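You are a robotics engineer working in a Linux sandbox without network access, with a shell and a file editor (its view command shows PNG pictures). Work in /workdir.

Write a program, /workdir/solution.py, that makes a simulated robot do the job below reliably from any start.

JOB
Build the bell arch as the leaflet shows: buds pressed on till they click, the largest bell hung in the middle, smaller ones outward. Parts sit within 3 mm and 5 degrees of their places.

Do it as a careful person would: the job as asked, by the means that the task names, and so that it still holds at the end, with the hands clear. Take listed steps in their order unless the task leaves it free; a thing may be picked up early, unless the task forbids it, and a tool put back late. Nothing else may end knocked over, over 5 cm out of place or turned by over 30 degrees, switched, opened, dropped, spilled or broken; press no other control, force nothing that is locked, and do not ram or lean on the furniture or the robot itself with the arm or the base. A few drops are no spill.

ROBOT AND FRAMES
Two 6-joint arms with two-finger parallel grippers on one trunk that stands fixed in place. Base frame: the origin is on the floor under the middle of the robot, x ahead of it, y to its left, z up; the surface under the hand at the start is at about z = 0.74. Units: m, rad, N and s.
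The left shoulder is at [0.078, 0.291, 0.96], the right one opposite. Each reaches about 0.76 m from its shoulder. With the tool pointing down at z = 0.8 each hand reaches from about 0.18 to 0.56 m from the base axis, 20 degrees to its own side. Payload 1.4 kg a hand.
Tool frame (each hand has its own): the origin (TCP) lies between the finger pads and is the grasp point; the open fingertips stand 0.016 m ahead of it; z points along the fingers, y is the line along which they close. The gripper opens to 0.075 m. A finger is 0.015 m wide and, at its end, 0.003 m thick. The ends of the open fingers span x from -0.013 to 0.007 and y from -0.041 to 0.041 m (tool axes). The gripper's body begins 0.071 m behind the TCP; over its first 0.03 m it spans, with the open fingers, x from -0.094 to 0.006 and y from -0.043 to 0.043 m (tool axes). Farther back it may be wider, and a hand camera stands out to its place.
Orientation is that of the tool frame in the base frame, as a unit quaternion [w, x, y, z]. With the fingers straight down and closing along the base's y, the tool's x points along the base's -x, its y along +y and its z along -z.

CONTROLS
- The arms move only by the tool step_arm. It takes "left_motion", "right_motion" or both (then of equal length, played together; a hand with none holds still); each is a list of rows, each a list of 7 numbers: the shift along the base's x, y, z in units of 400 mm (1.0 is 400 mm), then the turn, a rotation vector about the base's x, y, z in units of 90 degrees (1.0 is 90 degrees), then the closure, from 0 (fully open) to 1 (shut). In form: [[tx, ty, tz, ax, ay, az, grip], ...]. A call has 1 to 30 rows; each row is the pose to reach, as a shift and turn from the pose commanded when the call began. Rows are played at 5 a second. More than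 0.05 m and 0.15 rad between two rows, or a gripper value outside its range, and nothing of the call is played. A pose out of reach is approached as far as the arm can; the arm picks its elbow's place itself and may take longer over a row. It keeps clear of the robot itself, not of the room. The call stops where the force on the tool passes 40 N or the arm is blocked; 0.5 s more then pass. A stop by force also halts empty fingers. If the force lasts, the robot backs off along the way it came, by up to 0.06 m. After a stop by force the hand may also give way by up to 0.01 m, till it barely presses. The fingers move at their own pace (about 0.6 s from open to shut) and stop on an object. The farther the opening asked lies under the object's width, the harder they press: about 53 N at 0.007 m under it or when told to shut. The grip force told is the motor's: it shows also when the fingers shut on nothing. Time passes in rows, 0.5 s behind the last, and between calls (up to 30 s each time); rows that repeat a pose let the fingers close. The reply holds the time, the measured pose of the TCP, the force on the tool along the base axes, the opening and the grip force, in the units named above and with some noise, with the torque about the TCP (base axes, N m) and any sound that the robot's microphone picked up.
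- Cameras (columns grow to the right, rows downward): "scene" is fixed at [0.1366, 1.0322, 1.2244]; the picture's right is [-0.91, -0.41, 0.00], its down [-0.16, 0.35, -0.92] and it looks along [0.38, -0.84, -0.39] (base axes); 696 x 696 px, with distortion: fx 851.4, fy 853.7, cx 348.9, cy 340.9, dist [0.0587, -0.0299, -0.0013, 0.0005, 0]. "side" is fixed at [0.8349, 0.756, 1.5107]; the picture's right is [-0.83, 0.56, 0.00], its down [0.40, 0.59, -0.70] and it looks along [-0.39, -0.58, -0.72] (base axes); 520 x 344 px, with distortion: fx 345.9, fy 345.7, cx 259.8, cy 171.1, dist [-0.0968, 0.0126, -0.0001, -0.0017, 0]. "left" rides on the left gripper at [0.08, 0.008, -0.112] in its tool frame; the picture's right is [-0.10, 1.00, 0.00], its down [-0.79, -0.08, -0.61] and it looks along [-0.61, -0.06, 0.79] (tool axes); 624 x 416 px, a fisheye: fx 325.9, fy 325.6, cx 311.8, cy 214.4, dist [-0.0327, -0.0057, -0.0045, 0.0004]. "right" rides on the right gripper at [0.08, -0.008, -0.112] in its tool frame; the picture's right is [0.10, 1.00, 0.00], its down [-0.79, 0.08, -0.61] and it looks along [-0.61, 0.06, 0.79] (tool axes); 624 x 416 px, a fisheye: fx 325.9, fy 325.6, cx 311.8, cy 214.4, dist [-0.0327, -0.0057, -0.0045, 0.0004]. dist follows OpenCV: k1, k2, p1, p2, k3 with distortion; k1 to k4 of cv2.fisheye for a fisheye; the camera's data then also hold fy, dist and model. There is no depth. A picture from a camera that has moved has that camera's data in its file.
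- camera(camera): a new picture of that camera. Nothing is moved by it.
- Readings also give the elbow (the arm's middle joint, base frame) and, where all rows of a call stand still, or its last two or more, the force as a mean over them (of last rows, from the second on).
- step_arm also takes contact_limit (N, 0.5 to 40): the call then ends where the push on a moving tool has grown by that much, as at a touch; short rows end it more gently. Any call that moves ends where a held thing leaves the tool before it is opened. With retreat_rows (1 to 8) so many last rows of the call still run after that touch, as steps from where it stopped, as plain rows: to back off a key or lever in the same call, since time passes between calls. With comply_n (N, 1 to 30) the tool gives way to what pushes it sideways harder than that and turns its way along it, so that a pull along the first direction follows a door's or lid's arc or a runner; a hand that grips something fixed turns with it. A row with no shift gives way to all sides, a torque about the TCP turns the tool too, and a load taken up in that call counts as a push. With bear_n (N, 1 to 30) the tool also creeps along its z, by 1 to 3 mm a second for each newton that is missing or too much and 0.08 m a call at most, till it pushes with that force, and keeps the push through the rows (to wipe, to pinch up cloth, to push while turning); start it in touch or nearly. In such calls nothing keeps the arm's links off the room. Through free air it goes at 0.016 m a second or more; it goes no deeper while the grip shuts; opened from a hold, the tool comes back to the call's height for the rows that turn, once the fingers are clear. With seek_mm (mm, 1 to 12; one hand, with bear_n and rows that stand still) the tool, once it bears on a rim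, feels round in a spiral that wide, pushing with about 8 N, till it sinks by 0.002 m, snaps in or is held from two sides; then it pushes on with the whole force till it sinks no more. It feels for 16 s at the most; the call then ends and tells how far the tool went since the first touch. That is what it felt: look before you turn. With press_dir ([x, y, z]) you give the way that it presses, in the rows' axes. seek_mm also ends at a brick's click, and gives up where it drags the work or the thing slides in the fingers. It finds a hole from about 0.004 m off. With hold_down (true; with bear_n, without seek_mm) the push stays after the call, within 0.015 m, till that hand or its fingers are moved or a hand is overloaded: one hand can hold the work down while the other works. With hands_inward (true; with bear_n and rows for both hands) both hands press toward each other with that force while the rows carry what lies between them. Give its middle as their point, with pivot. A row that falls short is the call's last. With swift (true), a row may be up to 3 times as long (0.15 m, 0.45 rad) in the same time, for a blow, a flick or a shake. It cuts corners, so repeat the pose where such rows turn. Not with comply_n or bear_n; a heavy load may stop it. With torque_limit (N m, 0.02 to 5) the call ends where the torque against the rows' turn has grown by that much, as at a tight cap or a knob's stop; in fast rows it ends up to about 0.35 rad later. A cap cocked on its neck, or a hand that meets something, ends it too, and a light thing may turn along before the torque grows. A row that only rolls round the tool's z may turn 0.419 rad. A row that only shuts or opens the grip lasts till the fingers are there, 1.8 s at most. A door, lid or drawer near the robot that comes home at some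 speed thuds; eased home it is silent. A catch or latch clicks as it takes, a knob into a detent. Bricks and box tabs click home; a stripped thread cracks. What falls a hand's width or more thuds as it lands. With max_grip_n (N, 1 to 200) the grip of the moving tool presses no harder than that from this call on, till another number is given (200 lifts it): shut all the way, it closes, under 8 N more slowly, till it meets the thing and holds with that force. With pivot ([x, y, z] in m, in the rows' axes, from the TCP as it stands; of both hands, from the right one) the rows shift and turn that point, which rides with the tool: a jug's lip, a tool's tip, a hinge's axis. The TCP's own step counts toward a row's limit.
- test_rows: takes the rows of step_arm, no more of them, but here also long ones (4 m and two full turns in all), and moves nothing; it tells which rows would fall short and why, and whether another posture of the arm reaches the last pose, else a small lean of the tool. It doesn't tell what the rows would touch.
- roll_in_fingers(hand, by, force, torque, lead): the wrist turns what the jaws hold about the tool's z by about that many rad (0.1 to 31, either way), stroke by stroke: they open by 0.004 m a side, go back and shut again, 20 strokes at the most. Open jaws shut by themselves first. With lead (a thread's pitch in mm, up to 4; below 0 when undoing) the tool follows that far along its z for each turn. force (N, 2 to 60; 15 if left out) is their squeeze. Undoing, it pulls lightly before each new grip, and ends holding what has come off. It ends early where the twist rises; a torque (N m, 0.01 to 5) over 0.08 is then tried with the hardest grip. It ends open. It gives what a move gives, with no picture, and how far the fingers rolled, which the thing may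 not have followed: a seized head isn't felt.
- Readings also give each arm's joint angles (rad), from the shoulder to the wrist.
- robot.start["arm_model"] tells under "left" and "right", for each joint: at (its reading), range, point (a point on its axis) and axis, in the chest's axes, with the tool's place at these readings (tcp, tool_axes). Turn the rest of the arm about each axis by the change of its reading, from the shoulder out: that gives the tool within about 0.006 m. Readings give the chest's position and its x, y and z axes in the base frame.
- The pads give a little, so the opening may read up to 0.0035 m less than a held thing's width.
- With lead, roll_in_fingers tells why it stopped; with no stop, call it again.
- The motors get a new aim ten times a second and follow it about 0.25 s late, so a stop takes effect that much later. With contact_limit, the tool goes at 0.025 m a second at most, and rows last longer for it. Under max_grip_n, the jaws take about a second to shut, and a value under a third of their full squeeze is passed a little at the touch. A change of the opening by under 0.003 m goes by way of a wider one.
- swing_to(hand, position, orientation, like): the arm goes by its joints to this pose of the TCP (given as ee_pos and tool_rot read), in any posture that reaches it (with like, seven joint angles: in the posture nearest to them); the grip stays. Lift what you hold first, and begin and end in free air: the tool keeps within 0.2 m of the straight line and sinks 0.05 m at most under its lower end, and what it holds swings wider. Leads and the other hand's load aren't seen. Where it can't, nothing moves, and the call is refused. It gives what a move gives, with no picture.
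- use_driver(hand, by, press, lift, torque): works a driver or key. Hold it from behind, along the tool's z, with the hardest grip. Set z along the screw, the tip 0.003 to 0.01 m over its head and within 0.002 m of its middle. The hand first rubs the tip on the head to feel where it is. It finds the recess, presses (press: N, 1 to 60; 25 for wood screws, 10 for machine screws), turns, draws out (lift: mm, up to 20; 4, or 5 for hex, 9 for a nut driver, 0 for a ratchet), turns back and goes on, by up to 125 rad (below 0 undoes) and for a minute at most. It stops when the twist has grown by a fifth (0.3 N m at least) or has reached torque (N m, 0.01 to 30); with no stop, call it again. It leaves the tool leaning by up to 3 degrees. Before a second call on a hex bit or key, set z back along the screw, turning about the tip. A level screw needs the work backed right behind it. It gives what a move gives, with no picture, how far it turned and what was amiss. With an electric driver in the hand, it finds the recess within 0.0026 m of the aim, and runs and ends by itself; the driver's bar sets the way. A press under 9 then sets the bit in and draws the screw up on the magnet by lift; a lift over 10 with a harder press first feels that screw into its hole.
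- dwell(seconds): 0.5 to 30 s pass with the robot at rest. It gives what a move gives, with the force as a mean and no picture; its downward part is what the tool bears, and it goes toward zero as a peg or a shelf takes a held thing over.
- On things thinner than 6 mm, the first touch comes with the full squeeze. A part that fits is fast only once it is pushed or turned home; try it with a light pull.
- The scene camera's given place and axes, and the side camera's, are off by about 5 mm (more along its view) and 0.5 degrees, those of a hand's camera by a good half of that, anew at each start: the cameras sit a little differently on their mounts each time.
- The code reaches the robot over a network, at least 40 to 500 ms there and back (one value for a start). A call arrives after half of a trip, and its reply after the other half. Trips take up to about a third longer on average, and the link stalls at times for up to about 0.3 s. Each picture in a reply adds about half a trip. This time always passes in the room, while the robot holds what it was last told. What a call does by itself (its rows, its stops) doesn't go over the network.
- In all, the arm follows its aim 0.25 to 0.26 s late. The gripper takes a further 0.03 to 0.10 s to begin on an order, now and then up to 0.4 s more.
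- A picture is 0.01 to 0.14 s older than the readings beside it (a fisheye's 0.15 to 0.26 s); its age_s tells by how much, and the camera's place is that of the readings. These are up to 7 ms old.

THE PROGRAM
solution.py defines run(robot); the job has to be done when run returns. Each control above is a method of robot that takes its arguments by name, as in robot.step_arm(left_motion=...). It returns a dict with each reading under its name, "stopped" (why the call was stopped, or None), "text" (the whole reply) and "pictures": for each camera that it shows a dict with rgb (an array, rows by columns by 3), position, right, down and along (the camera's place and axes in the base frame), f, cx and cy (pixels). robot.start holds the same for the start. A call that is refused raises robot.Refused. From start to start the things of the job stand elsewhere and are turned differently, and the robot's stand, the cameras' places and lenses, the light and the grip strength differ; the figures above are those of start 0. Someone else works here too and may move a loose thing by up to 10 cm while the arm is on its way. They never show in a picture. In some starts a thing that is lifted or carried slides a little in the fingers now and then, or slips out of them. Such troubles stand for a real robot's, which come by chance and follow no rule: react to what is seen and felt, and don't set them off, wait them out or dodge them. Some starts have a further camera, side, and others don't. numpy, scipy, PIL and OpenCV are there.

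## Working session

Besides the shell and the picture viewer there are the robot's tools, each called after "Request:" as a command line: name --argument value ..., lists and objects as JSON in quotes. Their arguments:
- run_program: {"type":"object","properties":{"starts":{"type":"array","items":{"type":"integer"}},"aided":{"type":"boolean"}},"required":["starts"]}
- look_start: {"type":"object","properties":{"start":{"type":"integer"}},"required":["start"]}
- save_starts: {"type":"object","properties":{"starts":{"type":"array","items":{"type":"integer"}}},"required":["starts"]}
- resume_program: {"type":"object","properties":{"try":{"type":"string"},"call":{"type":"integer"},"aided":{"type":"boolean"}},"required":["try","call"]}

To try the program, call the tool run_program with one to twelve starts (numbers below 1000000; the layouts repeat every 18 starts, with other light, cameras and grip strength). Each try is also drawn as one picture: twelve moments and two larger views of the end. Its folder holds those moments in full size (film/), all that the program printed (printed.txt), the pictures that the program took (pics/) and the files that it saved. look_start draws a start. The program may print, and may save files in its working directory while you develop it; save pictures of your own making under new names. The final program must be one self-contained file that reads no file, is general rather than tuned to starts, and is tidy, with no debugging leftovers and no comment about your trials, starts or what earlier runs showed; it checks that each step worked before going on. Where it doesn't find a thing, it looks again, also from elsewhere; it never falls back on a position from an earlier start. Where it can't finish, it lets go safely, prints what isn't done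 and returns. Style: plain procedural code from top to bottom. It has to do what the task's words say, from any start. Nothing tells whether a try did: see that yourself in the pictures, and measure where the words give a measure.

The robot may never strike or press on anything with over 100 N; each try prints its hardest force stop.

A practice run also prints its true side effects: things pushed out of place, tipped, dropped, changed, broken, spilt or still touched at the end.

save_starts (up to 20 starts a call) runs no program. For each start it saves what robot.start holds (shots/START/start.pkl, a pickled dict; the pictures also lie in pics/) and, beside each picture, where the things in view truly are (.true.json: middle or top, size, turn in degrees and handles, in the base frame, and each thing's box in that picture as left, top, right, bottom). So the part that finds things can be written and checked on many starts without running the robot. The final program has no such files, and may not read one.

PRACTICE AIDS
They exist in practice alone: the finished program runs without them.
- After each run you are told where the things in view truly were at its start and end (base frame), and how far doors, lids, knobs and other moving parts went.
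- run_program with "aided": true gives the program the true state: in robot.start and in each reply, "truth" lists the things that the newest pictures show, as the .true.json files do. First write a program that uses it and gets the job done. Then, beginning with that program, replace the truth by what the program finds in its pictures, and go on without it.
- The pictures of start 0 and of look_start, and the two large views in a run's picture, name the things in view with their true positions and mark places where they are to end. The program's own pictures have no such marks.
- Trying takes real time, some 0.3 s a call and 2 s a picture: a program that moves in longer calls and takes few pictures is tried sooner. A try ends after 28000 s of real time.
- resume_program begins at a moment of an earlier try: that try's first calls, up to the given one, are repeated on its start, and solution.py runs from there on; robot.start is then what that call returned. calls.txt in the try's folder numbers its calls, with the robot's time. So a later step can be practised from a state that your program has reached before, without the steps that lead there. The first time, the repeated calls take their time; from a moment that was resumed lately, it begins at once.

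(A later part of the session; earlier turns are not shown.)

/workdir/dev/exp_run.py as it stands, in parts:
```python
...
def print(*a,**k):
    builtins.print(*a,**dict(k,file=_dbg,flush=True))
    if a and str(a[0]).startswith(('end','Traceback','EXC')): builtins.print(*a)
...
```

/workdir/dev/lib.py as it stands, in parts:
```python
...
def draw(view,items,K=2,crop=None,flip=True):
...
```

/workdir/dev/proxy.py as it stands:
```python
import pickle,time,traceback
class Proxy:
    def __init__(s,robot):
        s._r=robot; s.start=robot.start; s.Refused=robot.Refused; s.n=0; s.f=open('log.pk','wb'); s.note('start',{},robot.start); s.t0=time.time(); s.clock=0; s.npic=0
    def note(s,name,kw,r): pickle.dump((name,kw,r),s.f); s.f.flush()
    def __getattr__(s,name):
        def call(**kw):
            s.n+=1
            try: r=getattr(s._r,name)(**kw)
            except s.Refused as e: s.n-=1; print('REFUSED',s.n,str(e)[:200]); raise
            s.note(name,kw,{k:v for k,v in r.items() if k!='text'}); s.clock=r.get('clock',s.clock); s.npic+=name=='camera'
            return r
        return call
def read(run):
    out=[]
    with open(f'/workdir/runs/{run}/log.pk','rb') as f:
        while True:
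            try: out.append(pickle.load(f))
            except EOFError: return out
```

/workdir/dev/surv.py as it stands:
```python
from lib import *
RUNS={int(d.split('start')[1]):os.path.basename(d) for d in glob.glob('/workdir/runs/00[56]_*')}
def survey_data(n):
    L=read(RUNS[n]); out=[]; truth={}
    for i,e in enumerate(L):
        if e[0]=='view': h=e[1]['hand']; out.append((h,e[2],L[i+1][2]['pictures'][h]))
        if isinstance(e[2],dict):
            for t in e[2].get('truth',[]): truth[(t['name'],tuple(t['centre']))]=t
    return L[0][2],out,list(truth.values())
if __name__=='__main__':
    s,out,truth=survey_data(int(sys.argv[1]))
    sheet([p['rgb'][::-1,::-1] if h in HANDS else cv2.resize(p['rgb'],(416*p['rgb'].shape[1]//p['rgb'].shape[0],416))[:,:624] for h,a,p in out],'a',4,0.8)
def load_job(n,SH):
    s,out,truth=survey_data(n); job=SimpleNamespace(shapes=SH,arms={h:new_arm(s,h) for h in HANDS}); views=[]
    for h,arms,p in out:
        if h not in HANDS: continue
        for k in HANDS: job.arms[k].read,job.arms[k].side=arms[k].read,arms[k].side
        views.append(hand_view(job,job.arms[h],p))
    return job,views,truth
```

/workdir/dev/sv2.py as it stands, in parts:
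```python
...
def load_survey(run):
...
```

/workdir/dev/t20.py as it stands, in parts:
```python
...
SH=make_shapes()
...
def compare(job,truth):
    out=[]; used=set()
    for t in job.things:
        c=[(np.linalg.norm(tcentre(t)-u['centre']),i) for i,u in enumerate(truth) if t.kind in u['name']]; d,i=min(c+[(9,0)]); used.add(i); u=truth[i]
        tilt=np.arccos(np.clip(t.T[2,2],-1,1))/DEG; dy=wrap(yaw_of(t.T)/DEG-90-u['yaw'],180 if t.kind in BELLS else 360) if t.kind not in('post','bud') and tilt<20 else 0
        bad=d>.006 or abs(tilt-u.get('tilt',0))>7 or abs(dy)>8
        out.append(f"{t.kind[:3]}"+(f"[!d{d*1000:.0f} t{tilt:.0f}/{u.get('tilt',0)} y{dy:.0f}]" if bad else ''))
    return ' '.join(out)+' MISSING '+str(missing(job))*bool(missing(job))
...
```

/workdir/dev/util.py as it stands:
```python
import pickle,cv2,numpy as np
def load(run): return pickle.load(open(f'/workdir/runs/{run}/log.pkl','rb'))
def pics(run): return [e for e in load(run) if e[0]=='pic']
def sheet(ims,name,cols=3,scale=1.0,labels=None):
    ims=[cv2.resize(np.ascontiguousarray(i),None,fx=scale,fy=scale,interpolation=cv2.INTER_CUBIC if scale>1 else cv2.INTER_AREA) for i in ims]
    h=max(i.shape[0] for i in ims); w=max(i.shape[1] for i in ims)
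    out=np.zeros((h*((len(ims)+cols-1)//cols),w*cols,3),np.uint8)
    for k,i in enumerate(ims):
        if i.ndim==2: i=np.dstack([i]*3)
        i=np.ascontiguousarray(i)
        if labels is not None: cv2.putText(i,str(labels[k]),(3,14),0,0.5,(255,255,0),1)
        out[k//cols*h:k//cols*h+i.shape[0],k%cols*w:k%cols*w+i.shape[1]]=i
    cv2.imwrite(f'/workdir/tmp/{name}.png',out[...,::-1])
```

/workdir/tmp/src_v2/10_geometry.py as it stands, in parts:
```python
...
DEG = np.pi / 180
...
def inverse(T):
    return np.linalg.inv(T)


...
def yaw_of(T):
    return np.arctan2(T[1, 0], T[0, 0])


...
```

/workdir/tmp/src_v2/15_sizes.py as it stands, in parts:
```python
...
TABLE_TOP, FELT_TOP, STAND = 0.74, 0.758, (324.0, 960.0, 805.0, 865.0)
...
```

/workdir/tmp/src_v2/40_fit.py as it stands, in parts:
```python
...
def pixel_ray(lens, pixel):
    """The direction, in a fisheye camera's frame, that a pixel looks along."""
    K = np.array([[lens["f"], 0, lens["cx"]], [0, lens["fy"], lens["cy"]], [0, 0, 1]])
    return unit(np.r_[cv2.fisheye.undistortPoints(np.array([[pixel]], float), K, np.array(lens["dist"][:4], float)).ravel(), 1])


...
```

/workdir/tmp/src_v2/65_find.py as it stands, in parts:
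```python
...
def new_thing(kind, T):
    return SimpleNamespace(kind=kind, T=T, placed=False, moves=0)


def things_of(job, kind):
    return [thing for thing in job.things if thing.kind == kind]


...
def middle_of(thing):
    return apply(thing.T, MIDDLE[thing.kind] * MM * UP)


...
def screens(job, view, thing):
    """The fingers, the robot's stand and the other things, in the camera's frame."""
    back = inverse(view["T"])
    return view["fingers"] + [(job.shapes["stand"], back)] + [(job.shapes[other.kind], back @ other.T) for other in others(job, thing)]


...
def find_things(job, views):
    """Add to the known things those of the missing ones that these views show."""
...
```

```bash
cd /workdir && ls src; cat src/40*.py src/50*.py | head -420
```

```text
10_geometry.py
15_sizes.py
20_shapes.py
30_paths.py
40_fit.py
50_arm.py
60_look.py
65_find.py
70_plan.py
75_search.py
80_skills.py
85_plinth.py
90_main.py


# ---------------------------------------------------------------- pictures and fitting shapes to them

def project(lens, points):
    """Pixels of points given in a camera's own frame."""
    x, y, z = np.moveaxis(points, -1, 0)
    k = lens["dist"]
    if lens["model"] == "fisheye":
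        radius = np.hypot(x, y) + 1e-12
        angle = np.minimum(np.arctan2(radius, z), 1.4)
        scale = angle * np.polyval([k[3], k[2], k[1], k[0], 1], angle ** 2) / radius
        u, v = scale * x, scale * y
    else:
        z = np.maximum(z, np.hypot(x, y) + 1e-9)
        x, y = x / z, y / z
        square = x * x + y * y
        scale = np.polyval([k[4], k[1], k[0], 1], square)
        u = x * scale + 2 * k[2] * x * y + k[3] * (square + 2 * x * x)
        v = y * scale + k[2] * (square + 2 * y * y) + 2 * k[3] * x * y
    return np.stack([lens["f"] * u + lens["cx"], lens["fy"] * v + lens["cy"]], -1)


def pixel_ray(lens, pixel):
    """The direction, in a fisheye camera's frame, that a pixel looks along."""
    K = np.array([[lens["f"], 0, lens["cx"]], [0, lens["fy"], lens["cy"]], [0, 0, 1]])
    return unit(np.r_[cv2.fisheye.undistortPoints(np.array([[pixel]], float), K, np.array(lens["dist"][:4], float)).ravel(), 1])


def camera_pose(picture):
    u, _, v = np.linalg.svd(np.array([picture["right"], picture["down"], picture["along"]]).T)
    return frame(u @ v, picture["position"])


def sigmoid(x):
    return 0.5 + 0.5 * np.tanh(x / 2)


def make_view(picture, cast=(1.0, 1.0, 1.0)):
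    """A picture with maps of how much each pixel looks like brass, felt and wood."""
    rgb = picture["rgb"].astype(np.float32) / np.float32(cast)
    logs = np.log(cv2.GaussianBlur(rgb, (0, 0), 0.9) + 4)
    red, yellow = logs[..., 0] - logs[..., 1], logs[..., 1] - logs[..., 2]
    brass = sigmoid((yellow - 1.1 * red - 0.16) / 0.05) * sigmoid((yellow - 0.2) / 0.05)
    felt = sigmoid((-0.02 - red - yellow) / 0.04)
    wood = sigmoid((red - 0.07) / 0.03) * (1 - brass)
    rosewood = wood * sigmoid((0.8 * red - yellow) / 0.04)
    rows, columns = np.indices(red.shape)
    usable = np.zeros(red.shape, bool)
    usable[3:-3, 3:-3] = True
    if picture["model"] == "fisheye":
        usable &= np.hypot(columns - picture["cx"], rows - picture["cy"]) < 0.97 * picture["f"]
        usable &= rows < picture["cy"] + 0.28 * picture["f"]
    return {"lens": {key: picture[key] for key in ("f", "fy", "cx", "cy", "dist", "model")}, "T": camera_pose(picture),
            "rgb": cv2.GaussianBlur(rgb, (0, 0), 0.5), "stuff": np.dstack([wood, brass, felt]), "rosewood": rosewood, "usable": usable}


def pick(image, pixels):
    u, v = np.moveaxis(np.round(pixels).astype(int), -1, 0)
    return image[np.clip(v, 0, image.shape[0] - 1), np.clip(u, 0, image.shape[1] - 1)]


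def in_picture(view, pixels):
    return pick(view["usable"], pixels)


def pixels_of(view, points):
    return project(view["lens"], apply(inverse(view["T"]), points))


def sample(image, pixels):
    pixels = pixels.astype(np.float32)
    return cv2.remap(image, pixels[..., 0], pixels[..., 1], cv2.INTER_LINEAR, borderMode=cv2.BORDER_REPLICATE)


def outline(shape, eye):
    """Edge points of a shape as seen from eye, their outward normals and what lies inside them."""
    edges = shape["edges"]
    ray = edges[:, :3] - eye
    front_a, front_b = (ray * edges[:, 6:9]).sum(1) < 0, (ray * edges[:, 9:12]).sum(1) < 0
    stuff = np.where(front_a != front_b, edges[:, 15], np.where(front_a, edges[:, 16], -1))
    edges, ray = edges[stuff >= 0], ray[stuff >= 0]
    normal = unit(np.cross(edges[:, 3:6], ray))
    parts = [(edges[:, :3], normal * np.sign((normal * edges[:, 12:15]).sum(1, keepdims=True) + 1e-12), stuff[stuff >= 0])]
    radius, height, out, up, stuff = shape["cones"].T
    cosine = (out * radius + up * (height - eye[2])) / (out * np.hypot(eye[0], eye[1]) + 1e-12)
    seen = np.abs(cosine) < 1
    wires = shape["wires"]
    across = np.cross(wires[:, 3:6], unit(wires[:, :3] - eye))
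    broad = np.linalg.norm(across, axis=1) > 0.35
    for side in (-1, 1):
        angle = np.arctan2(eye[1], eye[0]) + side * np.arccos(cosine[seen])
        way = np.c_[np.cos(angle), np.sin(angle)]
        parts.append((np.c_[way * radius[seen, None], height[seen]], np.c_[way * out[seen, None], up[seen]], stuff[seen]))
        normal = side * unit(across[broad])
        parts.append((wires[broad, :3] + normal * wires[broad, 6:], normal, np.full(len(normal), BRASS)))
    points, normals, stuff = (np.concatenate(column) for column in zip(*parts))
    return points, normals, stuff.astype(int)


def hidden(points, shape, T, level):
    """Which points (camera frame) lie behind a shape at T: behind its core for level 2, or near it for level 1."""
    back = inverse(T)
    start = apply(back, points)
    length = np.linalg.norm(points, axis=1)
    way = (back[:3, 3] - start) / length[:, None] + 1e-9
    a, b = (shape["low"] - start) / way, (shape["high"] - start) / way
    enter, leave = np.maximum(np.minimum(a, b).max(1), 0.003 if level == 1 else 0.0015), np.minimum(np.maximum(a, b).min(1), length)
    result = leave > enter
    if result.any():
        steps = enter[result, None] + (leave - enter)[result, None] * np.linspace(0, 1, 40) ** 1.3
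        cells = np.round((start[result, None] + steps[..., None] * way[result, None] - shape["low"]) / shape["cell"]).astype(int)
        result[result] = shape["grid"][tuple(np.moveaxis(np.clip(cells, 0, np.array(shape["grid"].shape) - 1), -1, 0))].max(1) >= level
    return result


def visible_outline(view, shape, T, screens, spacing=3.0):
    """Evenly spaced outline points of a shape at T (camera frame) that the picture shows."""
    points, normals, stuff = outline(shape, inverse(T)[:3, 3])
    points, normals = apply(T, points), normals @ T[:3, :3].T
    pixels = project(view["lens"], points)
    keep = np.flatnonzero(in_picture(view, pixels) & (points[:, 2] > 0.02))
    if "grid" in shape:
        keep = keep[~hidden(points[keep], shape, T, 2)]
    cell = np.c_[pixels[keep] // spacing, normals[keep, :2] > 0] @ [1, 1e3, 1e6, 2e6]
    keep = keep[np.sort(np.unique(cell, return_index=True)[1])]
    for other, place in screens:
        keep = keep[~hidden(points[keep], other, place, 1)]
    return points[keep], normals[keep], stuff[keep], pixels[keep]


def measure(view, shape, T, screens, reach, spacing=3.0):
    """Search the picture across each outline point, up to reach pixels, for edges of the right kind."""
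    points, normals, stuff, pixels = visible_outline(view, shape, T, screens, spacing)
    if len(points) < 4:
        return None
    way = unit(project(view["lens"], points + 1e-5 * np.cross(normals, unit(points))) - pixels)
    across = way[:, ::-1] * [1, -1]
    gain = ((project(view["lens"], points + 1e-5 * normals) - pixels) * across).sum(1, keepdims=True) / 1e-5
    across, gain = across * np.sign(gain), np.abs(gain)
    steps = np.arange(-int(reach) - 3, int(reach) + 4)
    line = pixels[:, None] + steps[:, None] * across[:, None]
    rgb = sum(sample(view["rgb"], line + shift * way[:, None]) for shift in (-1.2, 0, 1.2)) / 3
    change = rgb[:, 3:-1] - rgb[:, 1:-3]
    mean = cv2.blur(rgb, (7, 1))[:, 2:-2] + 10
    level = np.linalg.norm(mean, axis=-1)
    light = (change * mean).sum(-1) / level ** 2
    hue = np.linalg.norm(change - light[..., None] * mean, axis=-1) / level
    contrast = np.hypot(light, 2.5 * hue)
    kinds = sample(view["stuff"], line)
    inside, outside = np.maximum(kinds[:, :-4], kinds[:, 1:-3]), kinds[:, 4:]
    mirroring = 0.7 * (1 - kinds[:, :-4, FELT]) * outside[..., FELT]
    gates = [inside[..., WOOD] * (1 - 0.3 * outside[..., WOOD]),
             np.maximum(inside[..., BRASS] * (1 - 0.8 * outside[..., BRASS]), mirroring),
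             inside[..., FELT] * (1 - outside[..., FELT]),
             light > 0,
             (1 - kinds[:, :-4, BRASS]) * np.where(light > 0, 1, 0.5),
             0.6 * inside[..., WOOD] * outside[..., WOOD],
             (1 - inside[..., WOOD]) * outside[..., WOOD] * (light < 0)]
    gate = np.stack(gates)[stuff, np.arange(len(stuff))]
    before, here, after = ((contrast * level)[:, k:k + len(steps) - 6] for k in range(3))
    strength = (here >= before) * (here > after) * (contrast ** 2 / (contrast ** 2 + 0.12 ** 2) * (0.1 + 0.9 * gate))[:, 1:-1]
    strength *= in_picture(view, line[:, 3:-3])
    offset = steps[3:-3] + 0.5 * (before - after) / np.minimum(before - 2 * here + after, -1e-6)
    best = np.argsort(-strength, axis=1)[:, :5]
    return {"offset": np.take_along_axis(offset, best, 1), "strength": np.take_along_axis(strength, best, 1), "stuff": stuff,
            "slope": gain * np.c_[normals, np.cross(points, normals)]}


def support(found, shift, width):
    """How well the edges that were found agree with the outline shifted by so many pixels."""
    return found["strength"] * np.exp(-0.5 * np.minimum(((found["offset"] - shift[..., None]) / width) ** 2, 60))


def fit(targets, place, spread, start=None, reaches=(10, 4, 2), guesses=0, spacing=3.0):
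    """Find the numbers x for which the shapes, at place(x) in their cameras' frames, lie on the pictures' edges.

    targets lists (view, shape, screens), and spread says how far from zero each number is expected to lie.
    Returns x, the share of the outline that was matched and the number of outline points.
    """
    spread = np.asarray(spread, float)
    x = np.zeros(len(spread)) if start is None else np.array(start, float)
    result = {"x": x, "match": 0.0, "count": 0}
    for stage, reach in enumerate(reaches):
        poses = np.array(place(x))
        moves = np.array([place(x + step) for step in np.diag(spread * 1e-3)]) @ inverse(poses)
        twists = np.concatenate([moves[..., :3, 3], moves[..., [2, 0, 1], [1, 2, 0]]], -1) * 1e3
        seen = [(k, measure(view, shape, poses[k], screens, reach, spacing)) for k, (view, shape, screens) in enumerate(targets)]
        seen = [(k, m) for k, m in seen if m is not None]
        if not seen:
            return dict(result, match=0.0, count=0)
        slope = np.vstack([m["slope"] @ twists[:, k].T for k, m in seen])
        found = {key: np.concatenate([m[key] for _, m in seen]) for key in ("offset", "strength", "stuff")}
        here, step, width = x / spread, np.zeros(len(x)), max(reach / 2.5, 0.8)
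        if guesses and stage == 0:
            trials = np.random.default_rng(0).normal(size=(guesses, len(x)))
            trials *= np.minimum(1, 0.6 * reach / np.sqrt(((trials @ slope.T) ** 2).mean(1) + 1e-9))[:, None]
            trials[0] = 0
            width = max(reach / 5, 1.0)
            merit = np.log(0.1 + support(found, trials @ slope.T, width).sum(-1)).sum(1) - 0.5 * ((here + trials) ** 2).sum(1)
            step = trials[np.argmax(merit)]
        for width in np.geomspace(width, max(reach / 6, 0.7), 8):
            weights = support(found, slope @ step, width)
            total = weights.sum(1)
            trust = total / (total + 0.15) / (0.5 + 0.5 * width ** 2)
            aim = (weights * found["offset"]).sum(1) / (total + 1e-30)
            stiffness = slope.T @ (trust[:, None] * slope) + np.eye(len(x))
            step = np.linalg.solve(stiffness, slope.T @ (trust * aim) - here)
        x = x + step * spread
        matched = support(found, slope @ step, 1.0).max(1)[found["stuff"] != CREASE]
        result = {"x": x, "match": float(matched.mean()) if len(matched) else 0.0, "count": len(matched)}
    return result


def nudged(T, x, pivot=(0.0, 0.0, 0.0)):
    """T shifted by x[:3] and turned by x[3:6] about its own point pivot, along the axes that T is given in."""
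    R, centre = rotation(x[3:6]), apply(T, pivot)
    return frame(R @ T[:3, :3], centre + x[:3] + R @ (T[:3, 3] - centre))


# ---------------------------------------------------------------- driving an arm
# A joint rests short of its command by a friction that grows with its load, and its link lies off its reading by an offset,
# by a sag under the arm's weight and by the play of its gear. The readings are true near the ready posture.
# Shoulder and elbow stick and then jump, so fine corrections are left to the other joints.

FRICTION, LOAD_FRICTION = np.array([0.4, 0.28, 0.4, 0.72, 0.68, 0.74]) * DEG, np.array([0, 0.13, 0.115, 0.3, 0.78, 0]) * DEG
DROOP, RESTING_LAG = np.array([0, -0.033, -0.035, -0.17, -0.6, 0]) * DEG, np.array([2, 0.75, 0.75, 2, 2, 2])
SCATTER = np.array([0.12, 0.35, 0.3, 0.12, 0.08, 0.15]) * DEG
GEAR_PLAY = np.array([0.15, 0.03, 0.05, 0.06, 0.08, 0.08]) * DEG
USUAL_OFFSETS, USUAL_SAG = np.array([0, 0.21, -0.1, -0.87, 0, 0]) * DEG, np.array([0, 0.03, 0.24, 0.25, 0.8, 0]) * DEG
READY = solve_joints(frame(), frame(TOOL_DOWN, (0.24, 0, 0.02)))
ERROR_SPREAD = np.r_[np.array([0.4, 0.25, 0.5, 3, 1.2, 2.2]) * DEG, 1.3 * MM, 1.0 * MM, 0.6 * MM, 0.3 * DEG, 1.0 * DEG]
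FULL_OPENING, TCP, STRETCHED = 0.075, np.zeros(3), 52 * DEG


def slopes(base, q, point=TCP):
    """How a point of the tool shifts and how the tool turns with each joint."""
    now, near = tool_pose(base, q), tool_pose(base, q + 1e-4 * np.eye(6))
    return np.c_[near[:, :3, :3] @ point + near[:, :3, 3] - apply(now, point), rotvec(near[:, :3, :3] @ now[:3, :3].T)].T / 1e-4


def misfit(T, aim, point=TCP):
    return np.r_[apply(aim, point) - apply(T, point), rotvec(aim[:3, :3] @ T[:3, :3].T)]


def read_joints(reply, hand):
    """The joint angles, whose own readings are coarse, refined by the reading of the tool's pose."""
    q, s = reply[hand + "_joint angles"], SIDE[hand]
    q = np.array([-s * q[0], q[1], q[3], q[4], s * (q[5] - np.pi / 2), s * q[6]])
    T = frame(Rotation.from_quat(np.roll(reply[hand + "_tool_rot"], -1)).as_matrix(), reply[hand + "_ee_pos"])
    weights = np.repeat([12.0, 1.0], 3)
    slope = weights[:, None] * slopes(arm_base(hand), q)
    return q + np.linalg.solve(slope.T @ slope + np.eye(6), slope.T @ (weights * misfit(tool_pose(arm_base(hand), q), T)))


def with_errors(arm, errors):
    """A copy of the arm with these joint offsets, shift of the base and extra sag of the wrist."""
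    shift = (tool_pose(frame(), READY) - tool_pose(frame(), READY + errors[:6]))[:3, 3] + errors[6:9] + 0.0052 * UP
    base = frame(turn(1, -1.0 * DEG), arm_base(arm.hand)[:3, 3] + shift)
    return SimpleNamespace(**dict(vars(arm), base=base, offsets=USUAL_OFFSETS + errors[:6], sag=USUAL_SAG + np.r_[0, 0, 0, errors[9:], 0]))


def new_arm(reply, hand):
    read, picture = read_joints(reply, hand), reply["pictures"][hand]
    grey = picture["rgb"][360:400, 260:360].mean((0, 1))
    mount = inverse(tool_pose(arm_base(hand), read)) @ camera_pose(picture)
    arm = SimpleNamespace(hand=hand, cast=grey / grey.mean(), mount=mount, read=read, command=read, side=np.zeros(6),
                          asked=FULL_OPENING, opening=reply[hand + "_gripper_width"], heard="", held=None)
    return with_errors(arm, np.zeros(len(ERROR_SPREAD)))


def link_angles(arm, read, side):
    return read + arm.offsets + arm.sag * gravity_torques(read) - GEAR_PLAY * side


def posture(arm):
    return link_angles(arm, arm.read, arm.side)


def pose(arm):
    return tool_pose(arm.base, posture(arm))


def play_side(side, change):
    return np.clip(side + change / GEAR_PLAY, -1, 1)


def friction_at(q):
    """Each joint's friction in this posture, and the lead that its command needs to bear the load."""
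    torques = gravity_torques(q)
    return FRICTION + LOAD_FRICTION * np.abs(torques), DROOP * torques


def commands(arm, postures, touching):
    """The joint commands under which the links pass through these postures, none too far from the one before."""
    start, side, (friction, droop) = posture(arm), arm.side, friction_at(arm.read)
    lag = (arm.command - arm.read - droop) / friction
    aims, before, lead = [arm.command], start, np.clip(lag, -RESTING_LAG, RESTING_LAG)
    for q in postures:
        way = np.sign(q - before) * (np.abs(q - before) > 0.02 * DEG)
        kept = (way * lag > 0.5) * (1.0 if touching else np.exp(-np.abs(q - start) / (1.5 * DEG)))
        side, lead = np.where(way, way, side), np.where(way, kept * lag + (1 - kept) * way, lead)
        read, before = q, np.where(way, q, before)
        for _ in range(3):
            read = read + q - link_angles(arm, read, side)
        friction, droop = friction_at(read)
        aim = read + droop + lead * friction
        step = misfit(*tool_pose(frame(), [aims[-1], aim]))
        count = int(max(np.linalg.norm(step[:3]) / 0.046, np.linalg.norm(step[3:]) / 0.142)) + 1
        aims += list(np.linspace(aims[-1], aim, count + 1)[1:])
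    return np.array(aims[1:])


def motion_rows(arm, aims):
    start, T = tool_pose(frame(), arm.command), tool_pose(frame(), aims)
    return np.c_[(T[:, :3, 3] - start[:3, 3]) / 0.4, rotvec(T[:, :3, :3] @ start[:3, :3].T) / (np.pi / 2),
                 np.full(len(T), np.clip(1 - arm.asked / FULL_OPENING, 0, 1))].tolist()


def take_readings(arm, reply, aims, whole, touching):
    """Follow the joints' friction and play through the commands that were played."""
    read = read_joints(reply, arm.hand)
    if not whole:
        aims = aims[:np.argmin(np.abs(aims - read).max(1))]
    guess, run, (friction, droop) = arm.read, np.zeros(6), friction_at(read)
    for aim in aims - droop:
        change = np.clip(guess, aim - friction, aim + friction) - guess
        guess, run = guess + change, np.where(change * run < 0, 0, run) + change
        arm.side = play_side(arm.side, change)
    travelled = np.abs(run) > 2.5 * DEG
    arm.side = np.where(travelled, arm.side, play_side(arm.side, read - guess))
    lag = (aims[-1] - read if whole else 0) - droop
    if whole and not touching:
        sliding = travelled | ((read - arm.read) * np.sign(run) > 0.3 * DEG)
        lag = np.clip(lag + 0.4 * sliding * (np.sign(run) * friction - lag), -2.5 * friction, 2.5 * friction)
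    arm.read, arm.command, arm.opening = read, read + droop + lag, reply[arm.hand + "_gripper_width"]
    arm.heard += " " + reply.get("heard", "")


def send(job, arm, aims, touching=False, **options):
    """Play these joint commands, one a row. False if the arm was stopped."""
    for first in range(0, len(aims), 30):
        try:
            reply = job.robot.step_arm(**{arm.hand + "_motion": motion_rows(arm, aims[first:first + 30])}, **options)
        except job.robot.Refused:
            return False
        whole = not reply["stopped"] and not any(" hand " in key for key in reply)
        take_readings(arm, reply, aims[first:first + 30], whole, touching or first + 30 < len(aims))
        job.clicks += sum(sign * reply.get("heard", "").count(sound) for sound, sign in (("snap", 1), ("click", 1), ("pop", -1)))
        if not whole:
            return False
    return True


def play(job, arm, postures, touching=False, **options):
    """Take the arm through these postures. False if it was stopped. When touching, it keeps up its push."""
    return send(job, arm, commands(arm, postures, touching), touching, **options)


def shift_to(job, arm, q):
    """Take the arm to a posture close by; gently if it reaches far out, or it would swing past."""
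    if q[2] > 70 * DEG:
        return play(job, arm, timed(arm, [posture(arm), q], 0.5))
    change = commands(arm, [q], False)[-1] - arm.command
    return send(job, arm, arm.command + np.array([0.2, 0.45, 0.7, 0.9, 1, 1])[:, None] * change)


def clicked(arm):
    """Whether the held thing was heard to click, with no pop after it."""
    return arm.held is not None and max(arm.heard.rfind("snap"), arm.heard.rfind("click")) > arm.heard.rfind("pop")


def set_fingers(job, arm, opening, **options):
    """Open or shut the fingers and wait till they are still."""
    arm.asked = opening
    for _ in range(4):
        before = arm.opening
        play(job, arm, [posture(arm)] * 2, **options)
        if min(abs(arm.opening - before), abs(arm.opening - opening)) < 0.001:
            return


def glide(job, arm, T, step=0.008, touching=False):
    """Take the tool to T in a straight line."""
    miss = misfit(pose(arm), T)
    count = int(max(np.linalg.norm(miss[:3]), 0.2 * np.linalg.norm(miss[3:])) / step) + 1
    rows = [q for q in solve_joints(arm.base, blend(pose(arm), T, np.r_[1:count + 1, count] / count)) if joint_room(arm, q) > -0.02]
    return play(job, arm, rows or [posture(arm)], touching)


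def settle(job, arm, T, tolerance, points=(TCP,), hover=None):
    """Bring some points of the tool to where they lie in T, stirring as few joints as will do.

    With hover, they are to stay about so far above, on the arc that the shoulder alone will lower them along.
    """
    def too_low(miss):
        return np.maximum(10 * miss[2::6] - hover / 2, 0).max() if hover else 0.0

    for tolerance in tolerance * np.linspace(1, 2.5, 9 if tolerance < 0.001 else 4):
        q, miss, slope = posture(arm), [], []
        for point in points:
            weights, moves = np.diag([1, 1, 1, 0.03, 0.03, 0.03]), slopes(arm.base, q, point)
            if hover:
                weights[:3, 2] = np.r_[-moves[:2, 1] / moves[2, 1], 0.1]
            miss.append(weights @ misfit(pose(arm), T, point) + 0.1 * (hover or 0) * np.eye(6)[2])
            slope.append(weights @ moves)
        miss, slope = np.concatenate(miss), np.vstack(slope)
        if np.all(np.linalg.norm(miss.reshape(-1, 2, 3), axis=2) < (tolerance, max(tolerance, 0.0007))) and too_low(miss) < 0.001:
            return
        best, change = np.linalg.norm(miss) + too_low(miss), None
        for joints in (list(some) for count in range(1, 7) for some in combinations(range(6), count)):
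            steps = np.linalg.solve(slope[:, joints].T @ slope[:, joints] + 1e-5 * np.eye(len(joints)), slope[:, joints].T @ miss)
            left = np.linalg.norm(np.r_[miss - slope[:, joints] @ steps, 0.6 * (np.linalg.norm(slope, axis=0) * SCATTER)[joints]])
            left += too_low(miss - slope[:, joints] @ steps) + 0.1 * steps @ steps
            if left < best:
                best, change = left, np.eye(6)[:, joints] @ steps
        if change is None or clicked(arm) or not shift_to(job, arm, q + change):
            return
```

```bash
cd /workdir/dev && cat t20.py | head -50; cat > t121.py <<'E'
from sv2 import *
import lib
job,views,truth=load_survey(sys.argv[1])
print('leaflet',things_of(job,'leaflet')[0].T[:3,3],yaw_of(things_of(job,'leaflet')[0].T)/DEG)
print([ (t['name'],t['centre'],t['yaw'],t.get('tilt'),t.get('size')) for t in truth if 'post' in t['name'] or 'leaf' in t['name']])
_id=lib.identify; _add=lib.add_thing
def identify(job,views,view,pixel,kinds):
    f=_id(job,views,view,pixel,kinds)
    eye, ray = view["T"][:3, 3], view["T"][:3, :3] @ pixel_ray(view["lens"], pixel)
    spot = eye + ray * (FELT_TOP + 0.01 - eye[2]) / ray[2]
    print('id',(spot*1000).round(),f and (f['kind'],round(f['match'],2),f['count'],(middle_of(new_thing(f['kind'],f['T']))*1000).round(),f['T'][:3,2]))
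    return f
def add_thing(job,found):
    k=len(job.things); _add(job,found); print('  add',found['kind'],round(found['match'],2),len(job.things)>k)
lib.identify=identify; lib.add_thing=add_thing
find_things(job,views)
print(compare(job,truth))
ims=[draw(v,[(SH[t.kind],inverse(v['T'])@t.T,screens(job,v,t)) for t in job.things],1) for v in views]
sheet([ims[k] for k in (0,1,2,3,7,8,9,10)],'a',3)
E
python t121.py 025_start188
```

```text
from surv import *
SH=make_shapes()
def tcentre(t):
    s=SH[t.kind]; lo,hi=s['spots'].min(0),s['spots'].max(0)
    if t.kind in BELLS: hi[2]=BELLS[t.kind][1]*MM
    return apply(t.T,(lo+hi)/2*[1,1,1]) if t.kind!='leaflet' else apply(t.T,[.0965,0,.1325])
def compare(job,truth):
    out=[]; used=set()
    for t in job.things:
        c=[(np.linalg.norm(tcentre(t)-u['centre']),i) for i,u in enumerate(truth) if t.kind in u['name']]; d,i=min(c+[(9,0)]); used.add(i); u=truth[i]
        tilt=np.arccos(np.clip(t.T[2,2],-1,1))/DEG; dy=wrap(yaw_of(t.T)/DEG-90-u['yaw'],180 if t.kind in BELLS else 360) if t.kind not in('post','bud') and tilt<20 else 0
        bad=d>.006 or abs(tilt-u.get('tilt',0))>7 or abs(dy)>8
        out.append(f"{t.kind[:3]}"+(f"[!d{d*1000:.0f} t{tilt:.0f}/{u.get('tilt',0)} y{dy:.0f}]" if bad else ''))
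    return ' '.join(out)+' MISSING '+str(missing(job))*bool(missing(job))
if __name__=='__main__':
  for n in [int(a) for a in sys.argv[1:]] or sorted(RUNS):
    job,views,truth=load_job(n,SH); job.things=[]
    for h in HANDS: calibrate_mount(job.arms[h],[v for v in views if v['hand']==h])
    calibrate_arms(job,views); t0=time.time(); find_leaflet(job,views); t1=time.time(); find_things(job,views)
    print(n,f'{t1-t0:.0f}+{time.time()-t1:.0f}s',compare(job,truth),flush=True)
    pickle.dump((job.arms,job.board,job.things),open(f'../tmp/world{n}.pkl','wb'))
    if len(sys.argv)==2: sheet([draw(v,[(SH[t.kind],inverse(v['T'])@t.T,screens(job,v,t)) for t in job.things],1)[100:] for v in views],'a',3,1)
def world(n):
    job,views,truth=load_job(n,SH); job.arms,job.board,job.things=pickle.load(open(f'../tmp/world{n}.pkl','rb'))
    for v in views:
        arm=job.arms[v['hand']]; v['T']=tool_pose(arm.base,link_angles(arm,v['read'],v['side']))@arm.mount
        v['fingers']=[(s,T) for (s,_),T in zip(v['fingers'],finger_places(arm.mount,.075))]
    return job,views,truth
leaflet [0.6  0.34 0.74] 11.666702353177822
[('turned post', [0.541, 0.192, 0.755], 33.0, 90, [0.03, 0.029, 0.179]), ('turned post', [0.232, -0.01, 0.847], 88.0, 0, [0.03, 0.029, 0.179]), ('bell arch leaflet', [0.687, 0.354, 0.873], -78.0, 0, [0.42, 0.193, 0.265])]
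  add plinth 0.72 True
  add lintel 0.7 True
  add post 0.63 True
id [ 234. -107.  768.] ('tiny', 0.55, 192, array([ 233., -107.,  770.]), array([-0.,  0.,  1.]))
  add tiny 0.55 True
id [442. -72. 768.] ('medium', 0.58, 257, array([444., -70., 771.]), array([-0.  ,  0.01,  1.  ]))
  add medium 0.58 True
id [375. 527. 768.] ('bud', 0.56, 157, array([376., 527., 773.]), array([-0.08, -0.04,  1.  ]))
  add bud 0.56 True
id [ 272. -150.  768.] ('tiny', 0.56, 244, array([ 271., -149.,  768.]), array([-0.  ,  0.01,  1.  ]))
  add tiny 0.56 True
id [191. 618. 768.] ('large', 0.58, 236, array([193., 622., 774.]), array([ 0., -0.,  1.]))
  add large 0.58 True
id [307.  -6. 768.] ('small', 0.56, 256, array([307.,  -6., 771.]), array([-0., -0.,  1.]))
  add small 0.56 True
id [505. 246. 768.] ('post', 0.25, 436, array([492., 297., 754.]), array([-0.31,  0.95,  0.08]))
id [ 326. -155.  768.] ('bud', 0.58, 163, array([ 325., -155.,  773.]), array([-0., -0.,  1.]))
  add bud 0.58 True
id [282. 589. 768.] ('medium', 0.58, 290, array([284., 592., 771.]), array([-0.  ,  0.01,  1.  ]))
  add medium 0.58 True
id [502. 245. 768.] ('post', 0.24, 423, array([491., 298., 753.]), array([-0.32,  0.94,  0.07]))
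id [267. 660. 768.] ('small', 0.53, 270, array([267., 660., 769.]), array([-0.01, -0.01,  1.  ]))
  add small 0.53 True
id [ 367. -201.  768.] ('post', 0.22, 530, array([ 421., -190.,  755.]), array([1.  , 0.03, 0.03]))
id [ 348. -201.  768.] ('post', 0.24, 546, array([ 405., -191.,  755.]), array([1.  , 0.03, 0.04]))
id [ 317. -202.  768.] ('post', 0.27, 538, array([ 375., -190.,  754.]), array([1.  , 0.05, 0.  ]))
id [ 418. -199.  768.] ('post', 0.1, 486, array([ 473., -219.,  756.]), array([ 0.89, -0.45,  0.04]))
id [500. 243. 768.] ('post', 0.17, 455, array([495., 296., 754.]), array([-0.28,  0.95,  0.16]))
id [159.  45. 768.] ('post', 0.42, 336, array([163., -11., 772.]), array([ 0.06, -1.  ,  0.07]))
id [496. 237. 768.] ('post', 0.3, 451, array([486., 299., 758.]), array([-0.1 ,  0.99,  0.06]))
id [489. 229. 768.] ('post', 0.28, 546, array([480., 278., 771.]), array([-0.08,  1.  , -0.04]))
id [170.  19. 768.] ('post', 0.42, 303, array([162., -49., 767.]), array([ 0.06, -1.  ,  0.07]))
id [498. 243. 768.] ('post', 0.21, 222, array([399., 383., 854.]), array([ 0.46,  0.64, -0.62]))
id [486. 229. 768.] ('post', 0.21, 542, array([481., 279., 770.]), array([ 0.02,  1.  , -0.02]))
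  add post 0.42 True
  add post 0.42 False
lea pli lin pos tin med bud tin lar sma bud med sma pos[!d102 t86/0 y0] MISSING 
```

View /workdir/tmp/a.png

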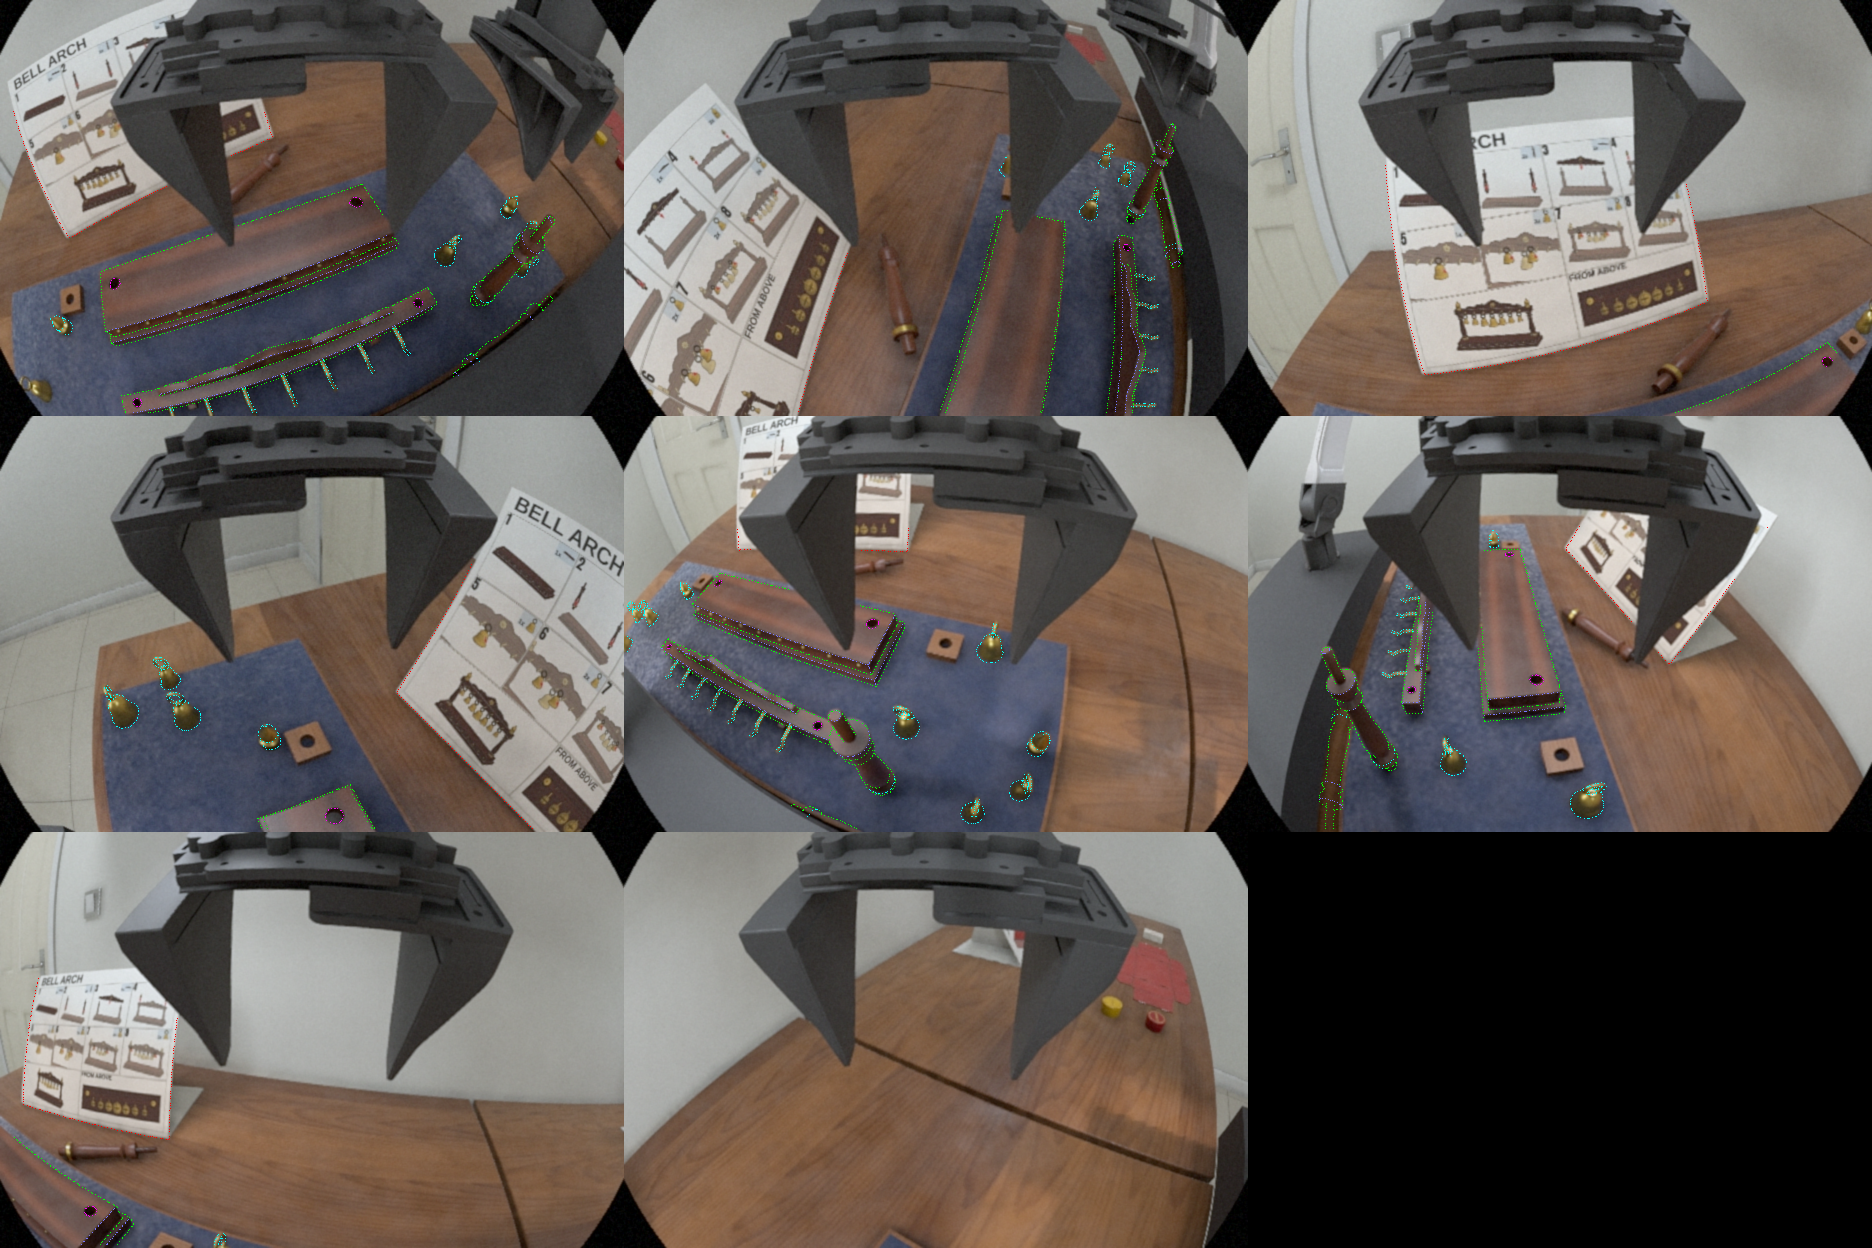

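```bash
cd /workdir && for f in runs/01[5-8]*/dbg.txt runs/023*/dbg.txt; do echo -n "$(basename $(dirname $f)) "; head -1 $f | grep -o "('pos', [0-9]*)" | tr '\n' ' '; head -1 $f | grep -o "missing.*"; done | awk '{print}' | column -c 200; grep -h "LOSE.*post" runs/01[2-8]*/dbg.txt runs/02*/dbg.txt; ls tmp/sv_* | wc -l; ls runs/*/log.pk | wc -l; df -h /workdir | tail -1
```

```text
  LOSE #59-64 post [448.  61. 773.] [448. -41. 773.]
  LOSE #64-69 post [448. -41. 773.] [447. 108. 773.]
  LOSE #104-109 post [304. 331. 813.] [307. 326. 773.]
  LOSE #65-85 post [ 164. -111.  770.] [634. 258. 805.]
  LOSE #88-92 post [634. 258. 805.] [538. 200. 754.]
  LOSE #159-163 post [494. 364. 855.] [338. 266. 780.]
  LOSE #157-161 post [408. 358. 854.] [374. 479. 839.]
  LOSE #188-192 post [408. 358. 854.] [377. 481. 837.]
  LOSE #391-395 post [407. 223. 855.] [275. 271. 839.]
  LOSE #54-68 post [390. 127. 774.] [ 641. -188.  753.]
  LOSE #192-196 post [ 464. -119.  853.] [ 448. -174.  792.]
  LOSE #216-221 post [553.  35. 855.] [706. 194. 754.]
  LOSE #63-67 post [484. 300. 761.] [482. 299. 765.]
  LOSE #70-74 post [482. 299. 765.] [533. 200. 755.]
  LOSE #99-117 post [163. -11. 773.] [159. 318. 768.]
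  LOSE #117-133 post [159. 318. 772.] [338. 118. 787.]
33
119
/dev/vda        252G   18G   64G  22% /bash: column: command not found
```

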